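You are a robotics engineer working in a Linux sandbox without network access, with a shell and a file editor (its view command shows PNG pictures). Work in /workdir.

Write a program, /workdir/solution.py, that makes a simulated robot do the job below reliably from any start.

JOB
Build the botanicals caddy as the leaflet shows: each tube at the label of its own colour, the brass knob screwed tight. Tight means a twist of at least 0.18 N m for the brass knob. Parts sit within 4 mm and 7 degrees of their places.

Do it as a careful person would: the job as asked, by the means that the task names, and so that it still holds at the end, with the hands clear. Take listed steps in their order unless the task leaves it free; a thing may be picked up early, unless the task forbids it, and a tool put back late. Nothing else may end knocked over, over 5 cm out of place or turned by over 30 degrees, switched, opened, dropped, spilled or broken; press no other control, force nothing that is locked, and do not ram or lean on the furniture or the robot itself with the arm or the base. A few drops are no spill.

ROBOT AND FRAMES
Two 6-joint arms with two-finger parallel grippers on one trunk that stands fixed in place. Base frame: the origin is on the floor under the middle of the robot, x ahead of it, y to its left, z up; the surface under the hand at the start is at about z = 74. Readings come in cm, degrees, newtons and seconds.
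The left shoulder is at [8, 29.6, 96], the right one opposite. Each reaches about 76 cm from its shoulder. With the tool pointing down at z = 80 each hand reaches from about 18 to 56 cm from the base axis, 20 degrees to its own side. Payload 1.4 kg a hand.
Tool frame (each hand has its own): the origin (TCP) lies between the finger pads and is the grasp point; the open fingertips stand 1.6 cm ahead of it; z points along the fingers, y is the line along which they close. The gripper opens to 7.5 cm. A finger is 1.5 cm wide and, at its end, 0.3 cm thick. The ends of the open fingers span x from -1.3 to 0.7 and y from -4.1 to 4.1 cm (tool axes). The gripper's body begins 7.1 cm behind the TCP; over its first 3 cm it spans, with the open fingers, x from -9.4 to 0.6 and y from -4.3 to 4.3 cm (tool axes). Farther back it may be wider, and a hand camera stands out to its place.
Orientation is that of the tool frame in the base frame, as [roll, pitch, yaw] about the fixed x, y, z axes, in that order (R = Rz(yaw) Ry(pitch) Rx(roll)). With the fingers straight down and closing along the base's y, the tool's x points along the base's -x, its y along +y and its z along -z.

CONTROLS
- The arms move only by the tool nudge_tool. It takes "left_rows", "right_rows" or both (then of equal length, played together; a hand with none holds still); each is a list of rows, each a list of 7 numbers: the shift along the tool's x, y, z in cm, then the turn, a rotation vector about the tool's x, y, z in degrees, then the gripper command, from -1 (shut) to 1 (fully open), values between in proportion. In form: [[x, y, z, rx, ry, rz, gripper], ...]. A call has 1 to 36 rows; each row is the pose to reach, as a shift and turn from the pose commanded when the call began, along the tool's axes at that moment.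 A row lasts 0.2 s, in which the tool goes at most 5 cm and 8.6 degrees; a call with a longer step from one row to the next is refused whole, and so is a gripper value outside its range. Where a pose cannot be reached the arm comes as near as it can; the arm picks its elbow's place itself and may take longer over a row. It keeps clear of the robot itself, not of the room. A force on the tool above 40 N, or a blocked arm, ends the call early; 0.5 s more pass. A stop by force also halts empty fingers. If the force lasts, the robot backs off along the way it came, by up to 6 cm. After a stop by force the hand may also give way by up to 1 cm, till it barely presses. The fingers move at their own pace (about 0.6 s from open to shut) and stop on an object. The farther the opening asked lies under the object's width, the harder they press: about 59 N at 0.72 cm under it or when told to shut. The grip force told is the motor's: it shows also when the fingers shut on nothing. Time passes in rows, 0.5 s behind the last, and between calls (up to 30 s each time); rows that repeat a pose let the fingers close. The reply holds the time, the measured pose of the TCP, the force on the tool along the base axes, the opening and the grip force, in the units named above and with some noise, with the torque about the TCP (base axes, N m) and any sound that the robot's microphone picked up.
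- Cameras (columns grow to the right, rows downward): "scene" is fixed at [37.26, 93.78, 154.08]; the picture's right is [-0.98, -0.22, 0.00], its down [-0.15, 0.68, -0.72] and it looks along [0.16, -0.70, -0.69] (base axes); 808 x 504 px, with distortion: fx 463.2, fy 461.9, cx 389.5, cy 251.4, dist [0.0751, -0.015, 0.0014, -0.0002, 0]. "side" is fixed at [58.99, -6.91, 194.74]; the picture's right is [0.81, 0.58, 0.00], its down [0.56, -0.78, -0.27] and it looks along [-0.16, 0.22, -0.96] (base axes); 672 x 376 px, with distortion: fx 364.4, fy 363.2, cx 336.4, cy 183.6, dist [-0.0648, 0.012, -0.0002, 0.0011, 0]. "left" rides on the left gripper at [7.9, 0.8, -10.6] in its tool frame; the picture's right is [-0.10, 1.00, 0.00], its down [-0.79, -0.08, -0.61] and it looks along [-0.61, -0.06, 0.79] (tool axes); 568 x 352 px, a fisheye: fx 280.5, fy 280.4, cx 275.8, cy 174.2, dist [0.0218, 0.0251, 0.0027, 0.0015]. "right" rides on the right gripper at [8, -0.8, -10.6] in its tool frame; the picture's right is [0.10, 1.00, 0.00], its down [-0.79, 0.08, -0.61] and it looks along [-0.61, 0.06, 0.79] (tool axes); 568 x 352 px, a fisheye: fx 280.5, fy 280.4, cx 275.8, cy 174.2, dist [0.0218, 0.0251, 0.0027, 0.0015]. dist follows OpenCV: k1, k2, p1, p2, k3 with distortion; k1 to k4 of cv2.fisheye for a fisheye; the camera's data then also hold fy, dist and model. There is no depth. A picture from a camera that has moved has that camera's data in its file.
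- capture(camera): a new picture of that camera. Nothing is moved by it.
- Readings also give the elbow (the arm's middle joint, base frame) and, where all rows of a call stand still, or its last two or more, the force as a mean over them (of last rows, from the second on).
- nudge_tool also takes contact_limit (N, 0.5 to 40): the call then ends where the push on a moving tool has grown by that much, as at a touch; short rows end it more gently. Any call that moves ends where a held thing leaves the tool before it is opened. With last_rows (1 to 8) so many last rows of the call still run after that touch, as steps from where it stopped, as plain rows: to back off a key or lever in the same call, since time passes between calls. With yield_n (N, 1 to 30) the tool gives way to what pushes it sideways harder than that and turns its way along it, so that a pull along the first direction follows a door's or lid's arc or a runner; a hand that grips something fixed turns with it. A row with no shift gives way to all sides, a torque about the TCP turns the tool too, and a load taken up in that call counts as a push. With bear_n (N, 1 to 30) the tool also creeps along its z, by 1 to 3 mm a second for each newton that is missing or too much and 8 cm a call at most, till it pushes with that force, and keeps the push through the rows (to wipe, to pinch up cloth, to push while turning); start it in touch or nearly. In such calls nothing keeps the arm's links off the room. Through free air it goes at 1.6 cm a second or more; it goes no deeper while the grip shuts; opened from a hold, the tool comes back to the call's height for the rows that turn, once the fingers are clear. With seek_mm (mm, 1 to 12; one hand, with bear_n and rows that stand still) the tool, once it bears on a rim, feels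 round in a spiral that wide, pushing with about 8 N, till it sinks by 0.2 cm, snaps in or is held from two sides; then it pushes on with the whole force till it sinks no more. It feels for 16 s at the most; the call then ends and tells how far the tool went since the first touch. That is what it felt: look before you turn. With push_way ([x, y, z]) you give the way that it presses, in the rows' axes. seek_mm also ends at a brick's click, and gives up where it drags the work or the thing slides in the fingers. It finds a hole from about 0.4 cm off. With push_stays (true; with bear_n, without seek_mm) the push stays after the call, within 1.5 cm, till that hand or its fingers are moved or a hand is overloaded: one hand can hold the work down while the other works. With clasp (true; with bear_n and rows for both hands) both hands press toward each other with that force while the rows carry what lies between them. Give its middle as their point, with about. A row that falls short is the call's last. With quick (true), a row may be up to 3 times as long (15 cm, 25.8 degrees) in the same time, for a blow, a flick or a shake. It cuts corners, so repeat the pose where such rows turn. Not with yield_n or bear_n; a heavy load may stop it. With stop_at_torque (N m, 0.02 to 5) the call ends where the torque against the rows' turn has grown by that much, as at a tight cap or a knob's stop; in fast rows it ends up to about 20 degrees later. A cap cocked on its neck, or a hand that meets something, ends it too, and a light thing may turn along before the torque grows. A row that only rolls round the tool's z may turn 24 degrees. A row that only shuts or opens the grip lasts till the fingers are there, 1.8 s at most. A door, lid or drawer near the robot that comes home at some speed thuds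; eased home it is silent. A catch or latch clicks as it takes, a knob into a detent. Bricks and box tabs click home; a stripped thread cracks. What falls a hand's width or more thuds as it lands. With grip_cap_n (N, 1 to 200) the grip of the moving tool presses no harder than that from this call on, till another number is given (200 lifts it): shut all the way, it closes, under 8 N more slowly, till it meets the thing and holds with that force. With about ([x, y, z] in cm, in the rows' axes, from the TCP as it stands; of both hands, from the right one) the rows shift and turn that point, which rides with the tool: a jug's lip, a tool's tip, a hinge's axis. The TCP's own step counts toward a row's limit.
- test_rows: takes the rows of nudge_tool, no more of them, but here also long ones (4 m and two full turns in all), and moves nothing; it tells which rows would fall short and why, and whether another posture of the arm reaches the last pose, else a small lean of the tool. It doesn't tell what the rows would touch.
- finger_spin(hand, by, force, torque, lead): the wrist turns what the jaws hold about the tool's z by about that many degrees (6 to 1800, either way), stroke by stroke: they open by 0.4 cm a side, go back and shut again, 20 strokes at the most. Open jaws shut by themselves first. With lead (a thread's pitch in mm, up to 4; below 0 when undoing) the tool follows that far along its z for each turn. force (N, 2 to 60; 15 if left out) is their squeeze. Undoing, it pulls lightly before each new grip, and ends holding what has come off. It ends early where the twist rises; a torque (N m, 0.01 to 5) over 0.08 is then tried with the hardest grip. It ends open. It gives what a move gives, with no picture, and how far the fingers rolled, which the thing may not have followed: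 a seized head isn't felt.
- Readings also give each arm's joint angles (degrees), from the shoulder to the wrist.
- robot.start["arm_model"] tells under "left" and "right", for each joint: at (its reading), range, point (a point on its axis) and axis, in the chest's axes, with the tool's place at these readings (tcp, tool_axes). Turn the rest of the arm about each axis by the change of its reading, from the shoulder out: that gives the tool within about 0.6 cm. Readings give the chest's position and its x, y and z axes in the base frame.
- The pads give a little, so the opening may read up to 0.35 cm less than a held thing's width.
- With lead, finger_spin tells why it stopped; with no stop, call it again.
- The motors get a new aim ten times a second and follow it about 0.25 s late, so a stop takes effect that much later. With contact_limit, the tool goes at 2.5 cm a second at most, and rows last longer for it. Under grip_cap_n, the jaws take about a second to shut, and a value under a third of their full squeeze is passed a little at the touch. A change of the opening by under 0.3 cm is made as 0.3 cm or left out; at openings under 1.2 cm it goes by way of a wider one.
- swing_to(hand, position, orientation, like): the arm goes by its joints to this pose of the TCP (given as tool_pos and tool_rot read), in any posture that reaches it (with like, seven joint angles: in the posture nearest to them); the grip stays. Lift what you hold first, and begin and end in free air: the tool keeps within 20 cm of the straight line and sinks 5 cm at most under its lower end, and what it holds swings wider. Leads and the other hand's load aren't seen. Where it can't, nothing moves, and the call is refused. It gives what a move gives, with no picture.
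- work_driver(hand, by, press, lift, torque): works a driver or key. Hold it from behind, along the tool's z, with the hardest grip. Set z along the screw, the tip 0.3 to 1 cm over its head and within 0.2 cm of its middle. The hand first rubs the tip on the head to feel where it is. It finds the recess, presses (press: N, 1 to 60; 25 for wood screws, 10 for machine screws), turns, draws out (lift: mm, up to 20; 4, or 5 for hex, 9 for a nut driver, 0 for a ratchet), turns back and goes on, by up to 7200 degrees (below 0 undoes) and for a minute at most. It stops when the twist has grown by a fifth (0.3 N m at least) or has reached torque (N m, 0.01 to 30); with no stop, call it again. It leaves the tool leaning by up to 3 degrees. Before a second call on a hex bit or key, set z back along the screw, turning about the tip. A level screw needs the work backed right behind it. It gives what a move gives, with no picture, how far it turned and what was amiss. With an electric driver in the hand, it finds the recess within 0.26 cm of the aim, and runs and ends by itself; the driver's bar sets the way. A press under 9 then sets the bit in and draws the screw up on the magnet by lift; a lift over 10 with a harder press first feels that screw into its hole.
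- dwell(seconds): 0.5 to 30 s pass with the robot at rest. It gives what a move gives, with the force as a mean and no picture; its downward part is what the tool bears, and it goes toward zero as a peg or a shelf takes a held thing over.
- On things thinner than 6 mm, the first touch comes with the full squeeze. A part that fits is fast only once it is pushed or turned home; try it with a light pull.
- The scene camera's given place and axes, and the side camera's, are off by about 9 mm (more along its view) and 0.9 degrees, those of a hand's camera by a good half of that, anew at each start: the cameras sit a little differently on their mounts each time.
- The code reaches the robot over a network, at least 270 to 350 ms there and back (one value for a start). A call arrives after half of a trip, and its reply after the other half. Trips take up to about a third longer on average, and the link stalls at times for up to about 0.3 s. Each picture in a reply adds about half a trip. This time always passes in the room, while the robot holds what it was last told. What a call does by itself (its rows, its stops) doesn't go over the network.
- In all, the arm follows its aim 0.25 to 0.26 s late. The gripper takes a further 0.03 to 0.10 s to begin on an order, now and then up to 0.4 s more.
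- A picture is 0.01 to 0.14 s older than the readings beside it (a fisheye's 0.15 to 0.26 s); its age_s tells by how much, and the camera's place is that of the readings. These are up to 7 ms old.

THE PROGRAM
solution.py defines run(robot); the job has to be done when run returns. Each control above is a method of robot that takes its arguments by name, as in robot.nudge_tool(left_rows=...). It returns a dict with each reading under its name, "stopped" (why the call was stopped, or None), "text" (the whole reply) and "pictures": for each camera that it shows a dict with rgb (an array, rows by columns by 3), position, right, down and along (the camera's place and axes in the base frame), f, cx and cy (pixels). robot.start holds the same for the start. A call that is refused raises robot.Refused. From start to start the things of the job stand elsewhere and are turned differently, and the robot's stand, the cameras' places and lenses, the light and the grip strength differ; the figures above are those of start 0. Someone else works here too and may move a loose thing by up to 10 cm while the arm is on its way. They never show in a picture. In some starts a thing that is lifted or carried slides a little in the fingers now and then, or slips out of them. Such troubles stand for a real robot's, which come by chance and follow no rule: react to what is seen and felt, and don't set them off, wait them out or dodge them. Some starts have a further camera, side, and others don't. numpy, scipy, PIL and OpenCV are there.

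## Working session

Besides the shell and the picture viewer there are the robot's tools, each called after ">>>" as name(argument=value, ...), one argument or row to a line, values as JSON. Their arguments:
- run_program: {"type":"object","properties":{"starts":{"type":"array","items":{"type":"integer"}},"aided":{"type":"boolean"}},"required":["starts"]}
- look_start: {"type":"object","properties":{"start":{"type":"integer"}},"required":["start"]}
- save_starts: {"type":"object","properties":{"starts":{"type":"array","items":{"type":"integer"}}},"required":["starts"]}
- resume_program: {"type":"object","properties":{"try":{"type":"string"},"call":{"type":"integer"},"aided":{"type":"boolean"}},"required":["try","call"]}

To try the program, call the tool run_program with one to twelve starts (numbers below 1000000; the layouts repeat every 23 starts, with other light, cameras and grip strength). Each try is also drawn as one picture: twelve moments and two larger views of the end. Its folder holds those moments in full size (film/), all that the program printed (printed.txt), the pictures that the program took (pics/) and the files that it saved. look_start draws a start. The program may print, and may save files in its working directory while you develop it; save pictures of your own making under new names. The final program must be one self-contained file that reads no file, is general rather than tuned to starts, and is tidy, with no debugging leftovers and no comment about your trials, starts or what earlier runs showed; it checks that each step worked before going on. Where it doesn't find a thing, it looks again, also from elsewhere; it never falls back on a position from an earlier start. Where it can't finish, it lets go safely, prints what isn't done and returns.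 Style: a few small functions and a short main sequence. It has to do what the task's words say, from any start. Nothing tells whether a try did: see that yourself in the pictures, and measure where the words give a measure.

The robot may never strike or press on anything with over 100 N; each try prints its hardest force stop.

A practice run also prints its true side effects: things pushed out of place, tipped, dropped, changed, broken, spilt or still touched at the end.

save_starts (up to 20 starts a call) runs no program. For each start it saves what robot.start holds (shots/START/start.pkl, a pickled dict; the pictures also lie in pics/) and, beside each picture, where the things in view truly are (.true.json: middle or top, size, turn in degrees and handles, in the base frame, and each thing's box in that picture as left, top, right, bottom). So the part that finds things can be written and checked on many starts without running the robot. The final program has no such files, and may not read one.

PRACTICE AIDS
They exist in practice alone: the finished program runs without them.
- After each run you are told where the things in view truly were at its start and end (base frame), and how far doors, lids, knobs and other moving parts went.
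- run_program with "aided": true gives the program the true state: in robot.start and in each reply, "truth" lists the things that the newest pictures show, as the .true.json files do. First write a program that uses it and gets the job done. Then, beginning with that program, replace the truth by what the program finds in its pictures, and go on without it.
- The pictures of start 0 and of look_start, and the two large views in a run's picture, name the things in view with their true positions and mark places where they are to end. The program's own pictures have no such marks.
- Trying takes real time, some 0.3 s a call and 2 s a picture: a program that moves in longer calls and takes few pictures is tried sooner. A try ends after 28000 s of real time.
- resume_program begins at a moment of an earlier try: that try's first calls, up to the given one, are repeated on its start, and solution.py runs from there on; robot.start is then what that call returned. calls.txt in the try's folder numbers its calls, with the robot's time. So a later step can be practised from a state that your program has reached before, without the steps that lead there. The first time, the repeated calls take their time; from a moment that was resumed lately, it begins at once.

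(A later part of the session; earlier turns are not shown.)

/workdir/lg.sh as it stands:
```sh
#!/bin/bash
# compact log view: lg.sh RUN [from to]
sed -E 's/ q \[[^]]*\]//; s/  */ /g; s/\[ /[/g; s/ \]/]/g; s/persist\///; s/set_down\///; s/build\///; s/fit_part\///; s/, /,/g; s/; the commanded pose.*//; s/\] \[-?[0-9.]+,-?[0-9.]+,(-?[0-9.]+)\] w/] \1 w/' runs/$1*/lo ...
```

>>> run_program(
  starts=[355,359,362,378,382,385,401,405,408,424,428,431],
  aided=true,
)

```text
start 355: the program ran to its end; ended at 340 s after 168 calls; force stops 0; side effects: none; picture: runs/029_start355/film.png
truly, at the start (base frame, cm): marble caddy base middle [63.0, -3.4, 81.1], turned -179.0 degrees; walnut sleeve middle [33.0, 34.0, 76.1], turned -118.0 degrees; walnut sleeve middle [52.1, 41.4, 76.1], turned 126.0 degrees; bamboo guide plate middle [51.5, 21.8, 75.2], turned -103.0 degrees; blue-capped pea flower tube middle [36.6, -22.4, 79.8], turned -96.0 degrees; red-capped hibiscus tube middle [59.6, -24.1, 79.8], turned -139.0 degrees; yellow-capped chamomile tube middle [34.8, -17.1, 79.8], turned -78.0 degrees; purple-capped lavender tube middle [62.7, -19.4, 79.8], turned -121.0 degrees; green-capped mint tube middle [33.0, -11.8, 79.8], turned -60.0 degrees; pink-capped rose tube middle [38.4, -27.7, 79.8], turned -51.0 degrees; orange-capped calendula tube middle [56.5, -28.7, 79.8], turned -94.0 degrees; brass knob middle [68.2, 20.8, 75.8], turned -75.0 degrees; bamboo tube holder middle [35.7, -19.7, 75.3], turned -71.0 degrees; bamboo tube holder middle [59.6, -24.1, 75.3], turned -123.0 degrees
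truly, at the end (base frame, cm): marble caddy base middle [63.0, -3.4, 81.1], turned -179.0 degrees; walnut sleeve middle [62.9, -3.5, 84.7], turned 153.0 degrees; walnut sleeve middle [62.9, -3.5, 78.1], turned 84.0 degrees; bamboo guide plate middle [63.0, -3.5, 81.4], turned -127.0 degrees; blue-capped pea flower tube middle [36.6, -22.4, 79.8], turned -96.0 degrees; red-capped hibiscus tube middle [59.6, -24.1, 79.8], turned -139.0 degrees; yellow-capped chamomile tube middle [34.8, -17.1, 79.8], turned -78.0 degrees; purple-capped lavender tube middle [62.7, -19.4, 79.8], turned -121.0 degrees; green-capped mint tube middle [33.0, -11.8, 79.8], turned -60.0 degrees; pink-capped rose tube middle [38.4, -27.7, 79.8], turned -51.0 degrees; orange-capped calendula tube middle [56.5, -28.7, 79.8], turned -94.0 degrees; brass knob middle [63.0, -3.5, 89.3], turned -93.0 degrees; bamboo tube holder middle [35.7, -19.7, 75.3], turned -71.0 degrees; bamboo tube holder middle [59.6, -24.1, 75.3], turned -123.0 degrees

start 359: the program ran to its end; ended at 345 s after 169 calls; force stops 0; side effects: none; picture: runs/029_start359/film.png
truly, at the start (base frame, cm): marble caddy base middle [59.3, -6.2, 81.1], turned -175.0 degrees; walnut sleeve middle [69.4, 30.4, 76.1], turned -64.0 degrees; walnut sleeve middle [39.3, 27.4, 76.1], turned 72.0 degrees; bamboo guide plate middle [52.6, 18.2, 75.2], turned 80.0 degrees; blue-capped pea flower tube middle [38.6, -30.4, 79.8], turned -126.0 degrees; red-capped hibiscus tube middle [48.8, -32.4, 79.8], turned -105.0 degrees; yellow-capped chamomile tube middle [39.7, -24.9, 79.8], turned -108.0 degrees; purple-capped lavender tube middle [48.8, -26.8, 79.8], turned -87.0 degrees; green-capped mint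 tube middle [40.8, -19.4, 79.8], turned -90.0 degrees; pink-capped rose tube middle [37.5, -35.9, 79.8], turned -81.0 degrees; orange-capped calendula tube middle [48.9, -38.0, 79.8], turned -60.0 degrees; brass knob middle [74.0, 13.4, 75.8], turned -91.0 degrees; bamboo tube holder middle [39.1, -27.7, 75.3], turned -101.0 degrees; bamboo tube holder middle [48.8, -32.4, 75.3], turned -89.0 degrees; bamboo valve holder middle [-12.0, -63.7, 75.1], turned 180.0 degrees
truly, at the end (base frame, cm): marble caddy base middle [59.3, -6.2, 81.1], turned -175.0 degrees; walnut sleeve middle [59.2, -6.3, 78.1], turned -100.0 degrees; walnut sleeve middle [59.2, -6.3, 84.7], turned 12.0 degrees; bamboo guide plate middle [59.3, -6.4, 81.4], turned 32.0 degrees; blue-capped pea flower tube middle [38.6, -30.4, 79.8], turned -126.0 degrees; red-capped hibiscus tube middle [48.8, -32.4, 79.8], turned -105.0 degrees; yellow-capped chamomile tube middle [39.7, -24.9, 79.8], turned -108.0 degrees; purple-capped lavender tube middle [48.8, -26.8, 79.8], turned -87.0 degrees; green-capped mint tube middle [40.8, -19.4, 79.8], turned -90.0 degrees; pink-capped rose tube middle [37.5, -35.9, 79.8], turned -81.0 degrees; orange-capped calendula tube middle [48.9, -38.0, 79.8], turned -60.0 degrees; brass knob middle [59.3, -6.3, 89.3], turned -93.0 degrees; bamboo tube holder middle [39.1, -27.7, 75.3], turned -101.0 degrees; bamboo tube holder middle [48.8, -32.4, 75.3], turned -89.0 degrees

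start 362: the program ran to its end; ended at 335 s after 166 calls; force stops 0; side effects: none; picture: runs/029_start362/film.png
truly, at the start (base frame, cm): marble caddy base middle [62.0, -6.1, 81.1], turned -179.0 degrees; walnut sleeve middle [53.1, 30.5, 76.1], turned 71.0 degrees; walnut sleeve middle [39.6, 24.3, 76.1], turned 114.0 degrees; bamboo guide plate middle [55.0, 17.2, 75.2], turned -82.0 degrees; blue-capped pea flower tube middle [40.4, -21.6, 79.8], turned -127.0 degrees; red-capped hibiscus tube middle [55.6, -29.3, 79.8], turned -127.0 degrees; yellow-capped chamomile tube middle [41.6, -16.1, 79.8], turned -109.0 degrees; purple-capped lavender tube middle [57.6, -24.0, 79.8], turned -109.0 degrees; green-capped mint tube middle [42.8, -10.7, 79.8], turned -91.0 degrees; pink-capped rose tube middle [39.3, -27.1, 79.8], turned -82.0 degrees; orange-capped calendula tube middle [53.6, -34.5, 79.8], turned -82.0 degrees; brass knob middle [72.8, 24.9, 75.8], turned 124.0 degrees; bamboo tube holder middle [41.0, -18.9, 75.3], turned -102.0 degrees
truly, at the end (base frame, cm): marble caddy base middle [62.0, -6.1, 81.1], turned -179.0 degrees; walnut sleeve middle [62.0, -6.1, 78.1], turned 39.0 degrees; walnut sleeve middle [62.0, -6.1, 84.7], turned 50.0 degrees; bamboo guide plate middle [62.0, -6.1, 81.4], turned -127.0 degrees; blue-capped pea flower tube middle [40.4, -21.6, 79.8], turned -127.0 degrees; red-capped hibiscus tube middle [55.6, -29.3, 79.8], turned -127.0 degrees; yellow-capped chamomile tube middle [41.6, -16.1, 79.8], turned -109.0 degrees; purple-capped lavender tube middle [57.6, -24.0, 79.8], turned -109.0 degrees; green-capped mint tube middle [42.8, -10.7, 79.8], turned -91.0 degrees; pink-capped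 rose tube middle [39.3, -27.1, 79.8], turned -82.0 degrees; orange-capped calendula tube middle [53.6, -34.5, 79.8], turned -82.0 degrees; brass knob middle [62.0, -6.1, 89.3], turned 95.0 degrees; bamboo tube holder middle [41.0, -18.9, 75.3], turned -102.0 degrees; bamboo tube holder middle [55.6, -29.3, 75.3], turned -111.0 degrees

start 378: the program ran to its end; ended at 340 s after 171 calls; force stops 0; side effects: none; picture: runs/029_start378/film.png
truly, at the start (base frame, cm): marble caddy base middle [63.0, -3.4, 81.1], turned -179.0 degrees; walnut sleeve middle [33.0, 34.0, 76.1], turned -118.0 degrees; walnut sleeve middle [52.1, 41.4, 76.1], turned 126.0 degrees; bamboo guide plate middle [51.5, 21.8, 75.2], turned -103.0 degrees; blue-capped pea flower tube middle [36.6, -22.4, 79.8], turned -96.0 degrees; red-capped hibiscus tube middle [59.6, -24.1, 79.8], turned -139.0 degrees; yellow-capped chamomile tube middle [34.8, -17.1, 79.8], turned -78.0 degrees; purple-capped lavender tube middle [62.7, -19.4, 79.8], turned -121.0 degrees; green-capped mint tube middle [33.0, -11.8, 79.8], turned -60.0 degrees; pink-capped rose tube middle [38.4, -27.7, 79.8], turned -51.0 degrees; orange-capped calendula tube middle [56.5, -28.7, 79.8], turned -94.0 degrees; brass knob middle [68.2, 20.8, 75.8], turned -75.0 degrees; bamboo tube holder middle [35.7, -19.7, 75.3], turned -71.0 degrees; bamboo tube holder middle [59.6, -24.1, 75.3], turned -123.0 degrees
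truly, at the end (base frame, cm): marble caddy base middle [63.0, -3.5, 81.1], turned -179.0 degrees; walnut sleeve middle [62.9, -3.5, 84.7], turned 153.0 degrees; walnut sleeve middle [62.9, -3.5, 78.1], turned 82.0 degrees; bamboo guide plate middle [63.0, -3.5, 81.4], turned -128.0 degrees; blue-capped pea flower tube middle [36.6, -22.4, 79.8], turned -96.0 degrees; red-capped hibiscus tube middle [59.6, -24.1, 79.8], turned -139.0 degrees; yellow-capped chamomile tube middle [34.8, -17.1, 79.8], turned -78.0 degrees; purple-capped lavender tube middle [62.7, -19.4, 79.8], turned -121.0 degrees; green-capped mint tube middle [33.0, -11.8, 79.8], turned -60.0 degrees; pink-capped rose tube middle [38.4, -27.7, 79.8], turned -51.0 degrees; orange-capped calendula tube middle [56.5, -28.7, 79.8], turned -94.0 degrees; brass knob middle [63.0, -3.5, 89.3], turned -95.0 degrees; bamboo tube holder middle [35.7, -19.7, 75.3], turned -71.0 degrees; bamboo tube holder middle [59.6, -24.1, 75.3], turned -123.0 degrees

start 382: the program ran to its end; ended at 353 s after 175 calls; force stops 0; side effects: none; picture: runs/029_start382/film.png
truly, at the start (base frame, cm): marble caddy base middle [59.3, -6.2, 81.1], turned -175.0 degrees; walnut sleeve middle [69.4, 30.4, 76.1], turned -64.0 degrees; walnut sleeve middle [39.3, 27.4, 76.1], turned 72.0 degrees; bamboo guide plate middle [52.6, 18.2, 75.2], turned 80.0 degrees; blue-capped pea flower tube middle [38.6, -30.4, 79.8], turned -126.0 degrees; red-capped hibiscus tube middle [48.8, -32.4, 79.8], turned -105.0 degrees; yellow-capped chamomile tube middle [39.7, -24.9, 79.8], turned -108.0 degrees; purple-capped lavender tube middle [48.8, -26.8, 79.8], turned -87.0 degrees; green-capped mint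 tube middle [40.8, -19.4, 79.8], turned -90.0 degrees; pink-capped rose tube middle [37.5, -35.9, 79.8], turned -81.0 degrees; orange-capped calendula tube middle [48.9, -38.0, 79.8], turned -60.0 degrees; brass knob middle [74.0, 13.4, 75.8], turned -91.0 degrees; bamboo tube holder middle [39.1, -27.7, 75.3], turned -101.0 degrees; bamboo tube holder middle [48.8, -32.4, 75.3], turned -89.0 degrees
truly, at the end (base frame, cm): marble caddy base middle [59.3, -6.2, 81.1], turned -175.0 degrees; walnut sleeve middle [59.3, -6.3, 78.1], turned -101.0 degrees; walnut sleeve middle [59.3, -6.3, 84.7], turned 13.0 degrees; bamboo guide plate middle [59.3, -6.4, 81.4], turned 33.0 degrees; blue-capped pea flower tube middle [38.6, -30.4, 79.8], turned -126.0 degrees; red-capped hibiscus tube middle [48.8, -32.4, 79.8], turned -105.0 degrees; yellow-capped chamomile tube middle [39.7, -24.9, 79.8], turned -108.0 degrees; purple-capped lavender tube middle [48.8, -26.8, 79.8], turned -87.0 degrees; green-capped mint tube middle [40.8, -19.4, 79.8], turned -90.0 degrees; pink-capped rose tube middle [37.5, -35.9, 79.8], turned -81.0 degrees; orange-capped calendula tube middle [48.9, -38.0, 79.8], turned -60.0 degrees; brass knob middle [59.3, -6.3, 89.3], turned -109.0 degrees; bamboo tube holder middle [39.1, -27.7, 75.3], turned -101.0 degrees; bamboo tube holder middle [48.8, -32.4, 75.3], turned -89.0 degrees

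start 385: the program ran to its end; ended at 362 s after 174 calls; force stops 0; side effects: none; picture: runs/029_start385/film.png
truly, at the start (base frame, cm): marble caddy base middle [62.0, -6.1, 81.1], turned -179.0 degrees; walnut sleeve middle [53.1, 30.5, 76.1], turned 71.0 degrees; walnut sleeve middle [39.6, 24.3, 76.1], turned 114.0 degrees; bamboo guide plate middle [55.0, 17.2, 75.2], turned -82.0 degrees; blue-capped pea flower tube middle [40.4, -21.6, 79.8], turned -127.0 degrees; red-capped hibiscus tube middle [55.6, -29.3, 79.8], turned -127.0 degrees; yellow-capped chamomile tube middle [41.6, -16.1, 79.8], turned -109.0 degrees; purple-capped lavender tube middle [57.6, -24.0, 79.8], turned -109.0 degrees; green-capped mint tube middle [42.8, -10.7, 79.8], turned -91.0 degrees; pink-capped rose tube middle [39.3, -27.1, 79.8], turned -82.0 degrees; orange-capped calendula tube middle [53.6, -34.5, 79.8], turned -82.0 degrees; brass knob middle [72.8, 24.9, 75.8], turned 124.0 degrees; bamboo tube holder middle [41.0, -18.9, 75.3], turned -102.0 degrees; bamboo tube holder middle [55.6, -29.3, 75.3], turned -111.0 degrees
truly, at the end (base frame, cm): marble caddy base middle [62.2, -6.1, 81.1], turned -179.0 degrees; walnut sleeve middle [62.1, -6.1, 78.1], turned 39.0 degrees; walnut sleeve middle [62.1, -6.2, 84.7], turned 38.0 degrees; bamboo guide plate middle [62.1, -6.2, 81.4], turned -127.0 degrees; blue-capped pea flower tube middle [40.4, -21.6, 79.8], turned -127.0 degrees; red-capped hibiscus tube middle [55.6, -29.3, 79.8], turned -127.0 degrees; yellow-capped chamomile tube middle [41.6, -16.1, 79.8], turned -109.0 degrees; purple-capped lavender tube middle [57.6, -24.0, 79.8], turned -109.0 degrees; green-capped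 mint tube middle [42.8, -10.7, 79.8], turned -91.0 degrees; pink-capped rose tube middle [39.3, -27.1, 79.8], turned -82.0 degrees; orange-capped calendula tube middle [53.6, -34.5, 79.8], turned -82.0 degrees; brass knob middle [62.2, -6.2, 89.3], turned 95.0 degrees; bamboo tube holder middle [41.0, -18.9, 75.3], turned -102.0 degrees; bamboo tube holder middle [55.6, -29.3, 75.3], turned -111.0 degrees

start 401: the program ran to its end; ended at 463 s after 201 calls; force stops 0; side effects: none; picture: runs/029_start401/film.png
truly, at the start (base frame, cm): marble caddy base middle [63.0, -3.4, 81.1], turned -179.0 degrees; walnut sleeve middle [33.0, 34.0, 76.1], turned -118.0 degrees; walnut sleeve middle [52.1, 41.4, 76.1], turned 126.0 degrees; bamboo guide plate middle [51.5, 21.8, 75.2], turned -103.0 degrees; blue-capped pea flower tube middle [36.6, -22.4, 79.8], turned -96.0 degrees; red-capped hibiscus tube middle [59.6, -24.1, 79.8], turned -139.0 degrees; yellow-capped chamomile tube middle [34.8, -17.1, 79.8], turned -78.0 degrees; purple-capped lavender tube middle [62.7, -19.4, 79.8], turned -121.0 degrees; green-capped mint tube middle [33.0, -11.8, 79.8], turned -60.0 degrees; pink-capped rose tube middle [38.4, -27.7, 79.8], turned -51.0 degrees; orange-capped calendula tube middle [56.5, -28.7, 79.8], turned -94.0 degrees; brass knob middle [68.2, 20.8, 75.8], turned -75.0 degrees; bamboo tube holder middle [35.7, -19.7, 75.3], turned -71.0 degrees
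truly, at the end (base frame, cm): marble caddy base middle [63.0, -3.4, 81.1], turned -179.0 degrees; walnut sleeve middle [63.0, -3.5, 84.7], turned 155.0 degrees; bamboo guide plate middle [62.9, -3.5, 81.4], turned -128.0 degrees; blue-capped pea flower tube middle [36.6, -22.4, 79.8], turned -96.0 degrees; red-capped hibiscus tube middle [59.6, -24.1, 79.8], turned -139.0 degrees; yellow-capped chamomile tube middle [34.8, -17.1, 79.8], turned -78.0 degrees; purple-capped lavender tube middle [62.7, -19.4, 79.8], turned -121.0 degrees; green-capped mint tube middle [33.0, -11.8, 79.8], turned -60.0 degrees; pink-capped rose tube middle [38.4, -27.7, 79.8], turned -51.0 degrees; orange-capped calendula tube middle [56.5, -28.7, 79.8], turned -94.0 degrees; brass knob middle [63.0, -3.5, 89.3], turned 126.0 degrees; bamboo tube holder middle [35.7, -19.7, 75.3], turned -71.0 degrees; bamboo tube holder middle [59.6, -24.1, 75.3], turned -123.0 degrees
Looking again: the knob is not in the fingers.

start 405: the program ran to its end; ended at 385 s after 184 calls; force stops 0; side effects: none; picture: runs/029_start405/film.png
truly, at the start (base frame, cm): marble caddy base middle [59.3, -6.2, 81.1], turned -175.0 degrees; walnut sleeve middle [69.4, 30.4, 76.1], turned -64.0 degrees; walnut sleeve middle [39.3, 27.4, 76.1], turned 72.0 degrees; bamboo guide plate middle [52.6, 18.2, 75.2], turned 80.0 degrees; blue-capped pea flower tube middle [38.6, -30.4, 79.8], turned -126.0 degrees; red-capped hibiscus tube middle [48.8, -32.4, 79.8], turned -105.0 degrees; yellow-capped chamomile tube middle [39.7, -24.9, 79.8], turned -108.0 degrees; purple-capped lavender tube middle [48.8, -26.8, 79.8], turned -87.0 degrees; green-capped mint tube middle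 [40.8, -19.4, 79.8], turned -90.0 degrees; pink-capped rose tube middle [37.5, -35.9, 79.8], turned -81.0 degrees; orange-capped calendula tube middle [48.9, -38.0, 79.8], turned -60.0 degrees; brass knob middle [74.0, 13.4, 75.8], turned -91.0 degrees; bamboo tube holder middle [39.1, -27.7, 75.3], turned -101.0 degrees; bamboo tube holder middle [48.8, -32.4, 75.3], turned -89.0 degrees; bamboo valve holder middle [-12.0, -63.7, 75.1], turned 180.0 degrees
truly, at the end (base frame, cm): marble caddy base middle [53.9, -12.4, 81.1], turned -174.0 degrees; walnut sleeve middle [53.9, -12.4, 78.1], turned -109.0 degrees; walnut sleeve middle [53.9, -12.4, 84.7], turned 5.0 degrees; bamboo guide plate middle [54.0, -12.5, 81.4], turned 31.0 degrees; blue-capped pea flower tube middle [38.6, -30.4, 79.8], turned -126.0 degrees; red-capped hibiscus tube middle [48.8, -32.4, 79.8], turned -105.0 degrees; yellow-capped chamomile tube middle [39.7, -24.9, 79.8], turned -108.0 degrees; purple-capped lavender tube middle [48.8, -26.8, 79.8], turned -87.0 degrees; green-capped mint tube middle [40.8, -19.4, 79.8], turned -90.0 degrees; pink-capped rose tube middle [37.5, -35.9, 79.8], turned -81.0 degrees; orange-capped calendula tube middle [48.9, -38.0, 79.8], turned -60.0 degrees; brass knob middle [53.9, -12.4, 89.3], turned -116.0 degrees; bamboo tube holder middle [39.1, -27.7, 75.3], turned -101.0 degrees; bamboo tube holder middle [48.8, -32.4, 75.3], turned -89.0 degrees
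Looking again: the base is not where it should be.

start 408: the program ran to its end; ended at 371 s after 175 calls; force stops 0; side effects: none; picture: runs/029_start408/film.png
truly, at the start (base frame, cm): marble caddy base middle [62.0, -6.1, 81.1], turned -179.0 degrees; walnut sleeve middle [53.1, 30.5, 76.1], turned 71.0 degrees; walnut sleeve middle [39.6, 24.3, 76.1], turned 114.0 degrees; bamboo guide plate middle [55.0, 17.2, 75.2], turned -82.0 degrees; blue-capped pea flower tube middle [40.4, -21.6, 79.8], turned -127.0 degrees; red-capped hibiscus tube middle [55.6, -29.3, 79.8], turned -127.0 degrees; yellow-capped chamomile tube middle [41.6, -16.1, 79.8], turned -109.0 degrees; purple-capped lavender tube middle [57.6, -24.0, 79.8], turned -109.0 degrees; green-capped mint tube middle [42.8, -10.7, 79.8], turned -91.0 degrees; pink-capped rose tube middle [39.3, -27.1, 79.8], turned -82.0 degrees; orange-capped calendula tube middle [53.6, -34.5, 79.8], turned -82.0 degrees; brass knob middle [72.8, 24.9, 75.8], turned 124.0 degrees; bamboo tube holder middle [41.0, -18.9, 75.3], turned -102.0 degrees; bamboo tube holder middle [55.6, -29.3, 75.3], turned -111.0 degrees
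truly, at the end (base frame, cm): marble caddy base middle [62.0, -6.1, 81.1], turned -179.0 degrees; walnut sleeve middle [62.1, -6.1, 78.1], turned 41.0 degrees; walnut sleeve middle [62.0, -6.1, 84.7], turned 45.0 degrees; bamboo guide plate middle [62.0, -6.1, 81.4], turned -128.0 degrees; blue-capped pea flower tube middle [40.4, -21.6, 79.8], turned -127.0 degrees; red-capped hibiscus tube middle [55.6, -29.3, 79.8], turned -127.0 degrees; yellow-capped chamomile tube middle [41.6, -16.1, 79.8], turned -109.0 degrees; purple-capped lavender tube middle [57.6, -24.0, 79.8], turned -109.0 degrees; green-capped mint tube middle [42.8, -10.7, 79.8], turned -91.0 degrees; pink-capped rose tube middle [39.3, -27.1, 79.8], turned -82.0 degrees; orange-capped calendula tube middle [53.6, -34.5, 79.8], turned -82.0 degrees; brass knob middle [62.0, -6.1, 89.3], turned 95.0 degrees; bamboo tube holder middle [41.0, -18.9, 75.3], turned -102.0 degrees; bamboo tube holder middle [55.6, -29.3, 75.3], turned -111.0 degrees

start 424: the program ran to its end; ended at 372 s after 180 calls; force stops 0; side effects: none; picture: runs/029_start424/film.png
truly, at the start (base frame, cm): marble caddy base middle [63.0, -3.4, 81.1], turned -179.0 degrees; walnut sleeve middle [33.0, 34.0, 76.1], turned -118.0 degrees; walnut sleeve middle [52.1, 41.4, 76.1], turned 126.0 degrees; bamboo guide plate middle [51.5, 21.8, 75.2], turned -103.0 degrees; blue-capped pea flower tube middle [36.6, -22.4, 79.8], turned -96.0 degrees; red-capped hibiscus tube middle [59.6, -24.1, 79.8], turned -139.0 degrees; yellow-capped chamomile tube middle [34.8, -17.1, 79.8], turned -78.0 degrees; purple-capped lavender tube middle [62.7, -19.4, 79.8], turned -121.0 degrees; green-capped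 mint tube middle [33.0, -11.8, 79.8], turned -60.0 degrees; pink-capped rose tube middle [38.4, -27.7, 79.8], turned -51.0 degrees; orange-capped calendula tube middle [56.5, -28.7, 79.8], turned -94.0 degrees; brass knob middle [68.2, 20.8, 75.8], turned -75.0 degrees; bamboo tube holder middle [35.7, -19.7, 75.3], turned -71.0 degrees; bamboo tube holder middle [59.6, -24.1, 75.3], turned -123.0 degrees
truly, at the end (base frame, cm): marble caddy base middle [62.4, 3.4, 81.1], turned -179.0 degrees; walnut sleeve middle [62.4, 3.3, 84.7], turned 153.0 degrees; walnut sleeve middle [62.4, 3.4, 78.1], turned 91.0 degrees; bamboo guide plate middle [62.4, 3.3, 81.4], turned -128.0 degrees; blue-capped pea flower tube middle [36.6, -22.4, 79.8], turned -96.0 degrees; red-capped hibiscus tube middle [59.6, -24.1, 79.8], turned -139.0 degrees; yellow-capped chamomile tube middle [34.8, -17.1, 79.8], turned -78.0 degrees; purple-capped lavender tube middle [62.7, -19.4, 79.8], turned -121.0 degrees; green-capped mint tube middle [33.0, -11.8, 79.8], turned -60.0 degrees; pink-capped rose tube middle [38.4, -27.7, 79.8], turned -51.0 degrees; orange-capped calendula tube middle [56.5, -28.7, 79.8], turned -94.0 degrees; brass knob middle [62.4, 3.3, 89.3], turned -86.0 degrees; bamboo tube holder middle [35.7, -19.7, 75.3], turned -71.0 degrees; bamboo tube holder middle [59.6, -24.1, 75.3], turned -123.0 degrees
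Looking again: the base is not where it should be.

start 428: the program ran to its end; ended at 414 s after 165 calls; force stops 0; side effects: bc plate is still touched; picture: runs/029_start428/film.png
truly, at the start (base frame, cm): marble caddy base middle [59.3, -6.2, 81.1], turned -175.0 degrees; walnut sleeve middle [69.4, 30.4, 76.1], turned -64.0 degrees; walnut sleeve middle [39.3, 27.4, 76.1], turned 72.0 degrees; bamboo guide plate middle [52.6, 18.2, 75.2], turned 80.0 degrees; blue-capped pea flower tube middle [38.6, -30.4, 79.8], turned -126.0 degrees; red-capped hibiscus tube middle [48.8, -32.4, 79.8], turned -105.0 degrees; yellow-capped chamomile tube middle [39.7, -24.9, 79.8], turned -108.0 degrees; purple-capped lavender tube middle [48.8, -26.8, 79.8], turned -87.0 degrees; green-capped mint tube middle [40.8, -19.4, 79.8], turned -90.0 degrees; pink-capped rose tube middle [37.5, -35.9, 79.8], turned -81.0 degrees; orange-capped calendula tube middle [48.9, -38.0, 79.8], turned -60.0 degrees; brass knob middle [74.0, 13.4, 75.8], turned -91.0 degrees; bamboo tube holder middle [39.1, -27.7, 75.3], turned -101.0 degrees; bamboo tube holder middle [48.8, -32.4, 75.3], turned -89.0 degrees; bamboo valve holder middle [-12.0, -63.7, 75.1], turned 180.0 degrees
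truly, at the end (base frame, cm): marble caddy base middle [68.0, -6.7, 81.1], turned -176.0 degrees; walnut sleeve middle [68.0, -6.8, 78.1], turned 155.0 degrees; walnut sleeve middle [39.3, 27.4, 76.1], turned 72.0 degrees; bamboo guide plate middle [49.5, 19.7, 86.6], turned 86.0 degrees; blue-capped pea flower tube middle [38.6, -30.4, 79.8], turned -126.0 degrees; red-capped hibiscus tube middle [48.8, -32.4, 79.8], turned -105.0 degrees; yellow-capped chamomile tube middle [39.7, -24.9, 79.8], turned -108.0 degrees; purple-capped lavender tube middle [48.8, -26.8, 79.8], turned -87.0 degrees; green-capped mint tube middle [40.8, -19.4, 79.8], turned -90.0 degrees; pink-capped rose tube middle [37.5, -35.9, 79.8], turned -81.0 degrees; orange-capped calendula tube middle [48.9, -38.0, 79.8], turned -60.0 degrees; brass knob middle [74.0, 13.4, 75.8], turned -91.0 degrees; leaflet middle [88.9, -7.7, 87.3], turned -93.0 degrees
Looking again: the base is not where it should be.
Looking again: the sleeve needs another grasp.
Looking again: the sleeve needs another grasp.
Looking again: the right arm fell short.
Looking again: it found no way there; nothing moved.
Looking again: it found no way there; nothing moved.
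Looking again: it found no way there; nothing moved.
Looking again: it found no way there; nothing moved.
Looking again: it found no way there; nothing moved.
Looking again: it found no way there; nothing moved.
Looking again: it found no way there; nothing moved.
Looking again: it found no way there; nothing moved.
Looking again: it found no way there; nothing moved.
o getting on with the {part.name}")
<run_path>.Trouble: there is no getting on with the guide plate

start 431: the program ran to its end; ended at 358 s after 170 calls; force stops 0; side effects: none; picture: runs/029_start431/film.png
truly, at the start (base frame, cm): marble caddy base middle [62.0, -6.1, 81.1], turned -179.0 degrees; walnut sleeve middle [53.1, 30.5, 76.1], turned 71.0 degrees; walnut sleeve middle [39.6, 24.3, 76.1], turned 114.0 degrees; bamboo guide plate middle [55.0, 17.2, 75.2], turned -82.0 degrees; blue-capped pea flower tube middle [40.4, -21.6, 79.8], turned -127.0 degrees; red-capped hibiscus tube middle [55.6, -29.3, 79.8], turned -127.0 degrees; yellow-capped chamomile tube middle [41.6, -16.1, 79.8], turned -109.0 degrees; purple-capped lavender tube middle [57.6, -24.0, 79.8], turned -109.0 degrees; green-capped mint tube middle [42.8, -10.7, 79.8], turned -91.0 degrees; pink-capped rose tube middle [39.3, -27.1, 79.8], turned -82.0 degrees; orange-capped calendula tube middle [53.6, -34.5, 79.8], turned -82.0 degrees; brass knob middle [72.8, 24.9, 75.8], turned 124.0 degrees; bamboo tube holder middle [41.0, -18.9, 75.3], turned -102.0 degrees; bamboo tube holder middle [55.6, -29.3, 75.3], turned -111.0 degrees
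truly, at the end (base frame, cm): marble caddy base middle [62.1, -6.1, 81.1], turned -179.0 degrees; walnut sleeve middle [62.0, -6.1, 78.1], turned 39.0 degrees; walnut sleeve middle [62.0, -6.2, 84.7], turned 50.0 degrees; bamboo guide plate middle [62.1, -6.2, 81.4], turned -128.0 degrees; blue-capped pea flower tube middle [40.4, -21.6, 79.8], turned -127.0 degrees; red-capped hibiscus tube middle [55.6, -29.3, 79.8], turned -127.0 degrees; yellow-capped chamomile tube middle [41.6, -16.1, 79.8], turned -109.0 degrees; purple-capped lavender tube middle [57.6, -24.0, 79.8], turned -109.0 degrees; green-capped mint tube middle [42.8, -10.7, 79.8], turned -91.0 degrees; pink-capped rose tube middle [39.3, -27.1, 79.8], turned -82.0 degrees; orange-capped calendula tube middle [53.6, -34.5, 79.8], turned -82.0 degrees; brass knob middle [62.1, -6.1, 89.3], turned 95.0 degrees; bamboo tube holder middle [41.0, -18.9, 75.3], turned -102.0 degrees; bamboo tube holder middle [55.6, -29.3, 75.3], turned -111.0 degrees
```

```bash
cd /workdir; ./lg.sh 029_start428 40 | grep -E 'PLAN|TROUBLE|!!|travel' | sed 's/stack_rod\///' | cut -c1-175 | head -70; for r in 405 424 428; do ./lg.sh 029_start$r 0 40 | grep -B2 -m1 LOST | cut -c1-120; done
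```

```text
 40 123.3 r get_bearings/take_bearing/go_watch/travel 18 [63.2 -10.5 91.3] miss [-0.1 -0.01 -2.1] F [-4.3,-1.8,-0.7] 0.03 w 7.5
 43 131.3 r get_bearings/go_lookout/travel 25 [27.2 -31.9 97.7] miss [-0.47 0.04 0.22] F [2.0,0.2,1.2] 0.01 w 7.5
 44 134.0 l get_bearings/take_stock/survey/go_lookout/travel 9 [27.8 32. 97.3] miss [0.15 -0.1 -0.15] F [0.8,-0.8,-0.3] 0.02 w 7.5
 45 136.8 r get_bearings/take_stock/survey/go_lookout/travel 9 [27.7 -32.1 97.5] miss [-0.07 -0.04 0.05] F [1.5,0.4,2.0] -0.01 w 7.5
 50 138.3 PLAN left sleeve cost inf 
 50 138.3 PLAN right sleeve cost inf 
 50 138.3 PLAN left sleeve cost 1.9 tilt 45
 51 153.0 l fetch/pick_up/travel 29 [68.7 30.7 81.3] miss [0.08 -0.01 0.4] F [0.7,-0.1,1.3] -0.04 w 4.6
 60 173.2 l park/travel 30 [43.1 43.5 80.5] miss [-0.09 -0.09 -0.09] F [0.5,-0.1,2.0] 0.0 w 2.18
 63 180.4 TROUBLE the sleeve needs another grasp
 64 185.7 l recover/survey/go_lookout/travel 22 [27.6 32.1 97.6] miss [-0.1 -0.04 0.06] F [-0.5,1.3,-1.8] 0.03 w 3.28
 65 188.4 r recover/survey/go_lookout/travel 9 [28.4 -32.1 98.] miss [0.75 0. 0.58] F [-1.6,-1.0,-1.1] -0.02 w 7.5
 71 201.4 l recover/inspect/travel 19 [40.6 42.4 82.3] miss [0.11 0.01 -0.05] F [-2.1,-0.5,1.5] -0.02 w 7.5
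 77 220.2 l recover/inspect/go_lookout/travel 19 [27.6 32.2 97.5] miss [-0.05 -0.03 0.03] F [2.3,0.3,0.1] 0.05 w 7.5
 77 220.2 PLAN left sleeve cost inf 
 77 220.2 PLAN right sleeve cost inf 
 77 220.2 PLAN left sleeve cost 4.1 tilt 25
 78 229.3 l fetch/pick_up/travel 29 [43.3 43.2 81.1] miss [-0.11 0.01 -0.2] F [0.5,0.7,1.2] 0.03 w 4.6
 88 253.5 l park/travel 45 [28.9 11.1 80.7] miss [-0.06 -0.06 -0.09] F [-0.1,0.3,1.0] -0.03 w 2.16
 91 260.6 TROUBLE the sleeve needs another grasp
 92 266.1 l recover/survey/go_lookout/travel 23 [31.6 21.9 102.4] miss [0.02 -0.14 0.12] F [0.9,-1.2,-1.5] -0.01 w 3.24
 93 269.6 r recover/survey/go_lookout/travel 13 [31.4 -22.1 102.4] miss [-0.07 0.01 0.1] F [0.3,-1.6,-3.0] 0.02 w 7.5
 99 282.1 l recover/inspect/travel 18 [25.9 11.5 82.6] miss [0.03 -0.03 0.02] F [0.3,0.5,1.3] -0.02 w 7.5
 105 299.7 l recover/inspect/go_lookout/travel 20 [27.6 32. 97.3] miss [-0.1 0.04 -0.18] F [-2.0,-0.9,-1.9] 0.01 w 7.5
 105 299.7 PLAN left sleeve cost inf 
 105 299.7 PLAN right sleeve cost 1.3 tilt 55
 106 307.1 r fetch/pick_up/travel 26 [28.7 10.5 81.8] miss [0.04 0.18 0.49] F [0.6,0.8,1.6] -0.05 w 4.6
 115 325.2 l go_watch/travel 23 [59.6 14.5 92.7] miss [0.04 0.04 0.34] F [-6.1,0.4,-1.1] 0.03 w 7.5
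 116 332.3 r travel 31 [67.2 -6.5 93.7] miss [-0.26 0.14 -0.08] F [-4.9,-1.0,-2.6] 0.03 w 2.28
 135 365.1 r go_watch/travel 22 [61.1 -23.7 92.7] miss [0.01 -0.03 -0.14] F [-5.3,0.4,-1.4] -0.06 w 7.5
 135 365.1 PLAN left guide plate cost inf 
 135 365.1 PLAN right guide plate cost 20.7 tilt 55
 136 373.8 r fetch/pick_up/travel 31 [52.1 18.2 80.5] miss [0.02 0.34 0.13] F [1.4,3.2,1.3] -0.03 w 4.7
 145 389.4 l go_watch/travel 10 [60.9 10.9 93.] miss [-0.1 0.16 0.22] F [-2.7,1.2,0.0] -0.01 w 7.5
 147 392.7 TROUBLE the right arm fell short
 147 392.7 r travel 25 [51. 17. 87.6] miss [-16.51 24.09 -4.57] F [-0.7,-0.6,-0.2] -0.01 w 2.36
 147 392.7 !! None ['right hand out of reach,approached as far as the arm can: row 6 (row 6: the arm would meet the other arm; short by 1.8 cm and 0.0 degrees)']
 148 395.4 l recover/survey/go_lookout/travel 24 [54.7 15.7 94.3] miss [27.08 -16.5 -2.95] F [11.0,-4.1,-2.3] 0.14 w 7.48
 148 395.4 !! None ['left hand out of reach,approached as far as the arm can: row 9 (row 9: the arm would meet the other arm; short by 1.9 cm and 3.0 degrees)']
 149 397.8 l recover/survey/go_lookout/travel 19 [54.8 15.6 94.4] miss [23.27 -6.67 -7.83] F [11.7,-4.5,-1.7] 0.21 w 7.48
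 149 397.8 !! None ['left hand out of reach,approached as far as the arm can: row 5 (row 5: the arm would meet the other arm; short by 1.2 cm and 1.0 degrees)']
 150 400.1 l recover/survey/go_lookout/travel 19 [54.7 15.3 94.4] miss [23.13 -6.99 -7.81] F [7.8,-2.6,-1.5] 0.2 w 7.48
 150 400.1 !! None ['left hand out of reach,approached as far as the arm can: row 5 (row 5: the arm would meet the other arm; short by 1.2 cm and 3.0 degrees)']
 151 402.5 l recover/survey/go_lookout/travel 20 [54.8 15.1 94.5] miss [28.94 -4.99 0.24] F [8.8,-4.3,-1.3] 0.19 w 7.48
 151 402.5 !! None ['left hand out of reach,approached as far as the arm can: row 5 (row 5: the arm would meet the other arm; short by 0.6 cm and 1.0 degrees)']
 152 404.9 l recover/survey/go_lookout/travel 20 [54.8 15.1 94.5] miss [28.93 -5.04 0.26] F [7.1,-3.1,-2.5] 0.12 w 7.48
 152 404.9 !! None ['left hand out of reach,approached as far as the arm can: row 5 (row 5: the arm would meet the other arm; short by 1.0 cm and 2.0 degrees)']
 153 407.2 l recover/survey/go_lookout/travel 23 [54.8 15.1 94.5] miss [23.19 -29.19 -5.76] F [6.1,-2.6,-3.0] 0.15 w 7.48
 153 407.2 !! None ['left hand out of reach,approached as far as the arm can: row 5 (row 5: the arm would meet the other arm; short by 1.7 cm and 4.0 degrees)']
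 154 409.3 l recover/survey/go_lookout/travel 23 [54.8 15.1 94.5] miss [23.19 -29.19 -5.75] F [5.3,-2.1,-3.1] 0.1 w 7.48
 154 409.3 !! None ['left hand out of reach,approached as far as the arm can: row 4 (row 4: the arm would meet the other arm; short by 0.4 cm and 2.0 degrees)']
 155 411.3 l recover/survey/go_lookout/travel 21 [54.7 15.1 94.5] miss [27.04 -17.2 -2.69] F [6.2,-2.5,-2.6] 0.13 w 7.48
 155 411.3 !! None ['left hand out of reach,approached as far as the arm can: row 4 (row 4: the arm would meet the other arm; short by 0.3 cm and 2.0 degrees)']
 156 413.4 l recover/survey/go_lookout/travel 21 [54.8 15.1 94.5] miss [27.05 -17.21 -2.68] F [5.5,-2.4,-2.2] 0.13 w 7.48
 156 413.4 !! None ['left hand out of reach,approached as far as the arm can: row 4 (row 4: the arm would meet the other arm; short by 0.4 cm and 2.0 degrees)']
 156 413.4 TROUBLE there is no getting on with the guide plate
 10 24.2 track base ok 30 30 at [59.08 -6.75 81.1] tilt 0.0 | err [-0.22 -0.55 -0.] tt 0 yawerr -0.7
 11 28.7 l get_bearings/take_bearing/go_watch/travel 15 [44.6 -4.3 93.3] miss [-0.18 -0.03 0.1] F [-2.8,3.0,0.2] -0.03 w
 13 30.1 track base LOST 0 0 at [59.08 -6.75 81.1] tilt 0.0 | err [5.18 5.65 -0.] tt 0 yawerr -1.7
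 16 37.3 track base ok 28 28 at [63.36 -3.61 81.1] tilt 0.0 | err [0.36 -0.21 -0.] tt 0 yawerr 0.1
 17 42.3 l get_bearings/take_bearing/go_watch/travel 18 [58.1 0.2 93.3] miss [-0.09 -0.04 -0.01] F [-3.1,2.6,-1.4] -0.06
 19 43.6 track base LOST 0 0 at [63.36 -3.61 81.1] tilt 0.0 | err [0.96 -7.01 -0.] tt 0 yawerr 0.1
 13 32.3 track base ok 31 32 at [59.32 -6.38 81.09] tilt 0.0 | err [0.02 -0.18 -0.01] tt 0 yawerr -0.4
 14 38.5 l get_bearings/take_bearing/go_watch/travel 23 [56.7 3.7 98.3] miss [0.08 0.18 -0.1] F [-6.3,2.2,-2.4] 0.01 w 7
 16 39.8 track base LOST 0 0 at [59.32 -6.38 81.09] tilt 0.0 | err [-8.68 0.32 -0.01] tt 0 yawerr 0.6
```

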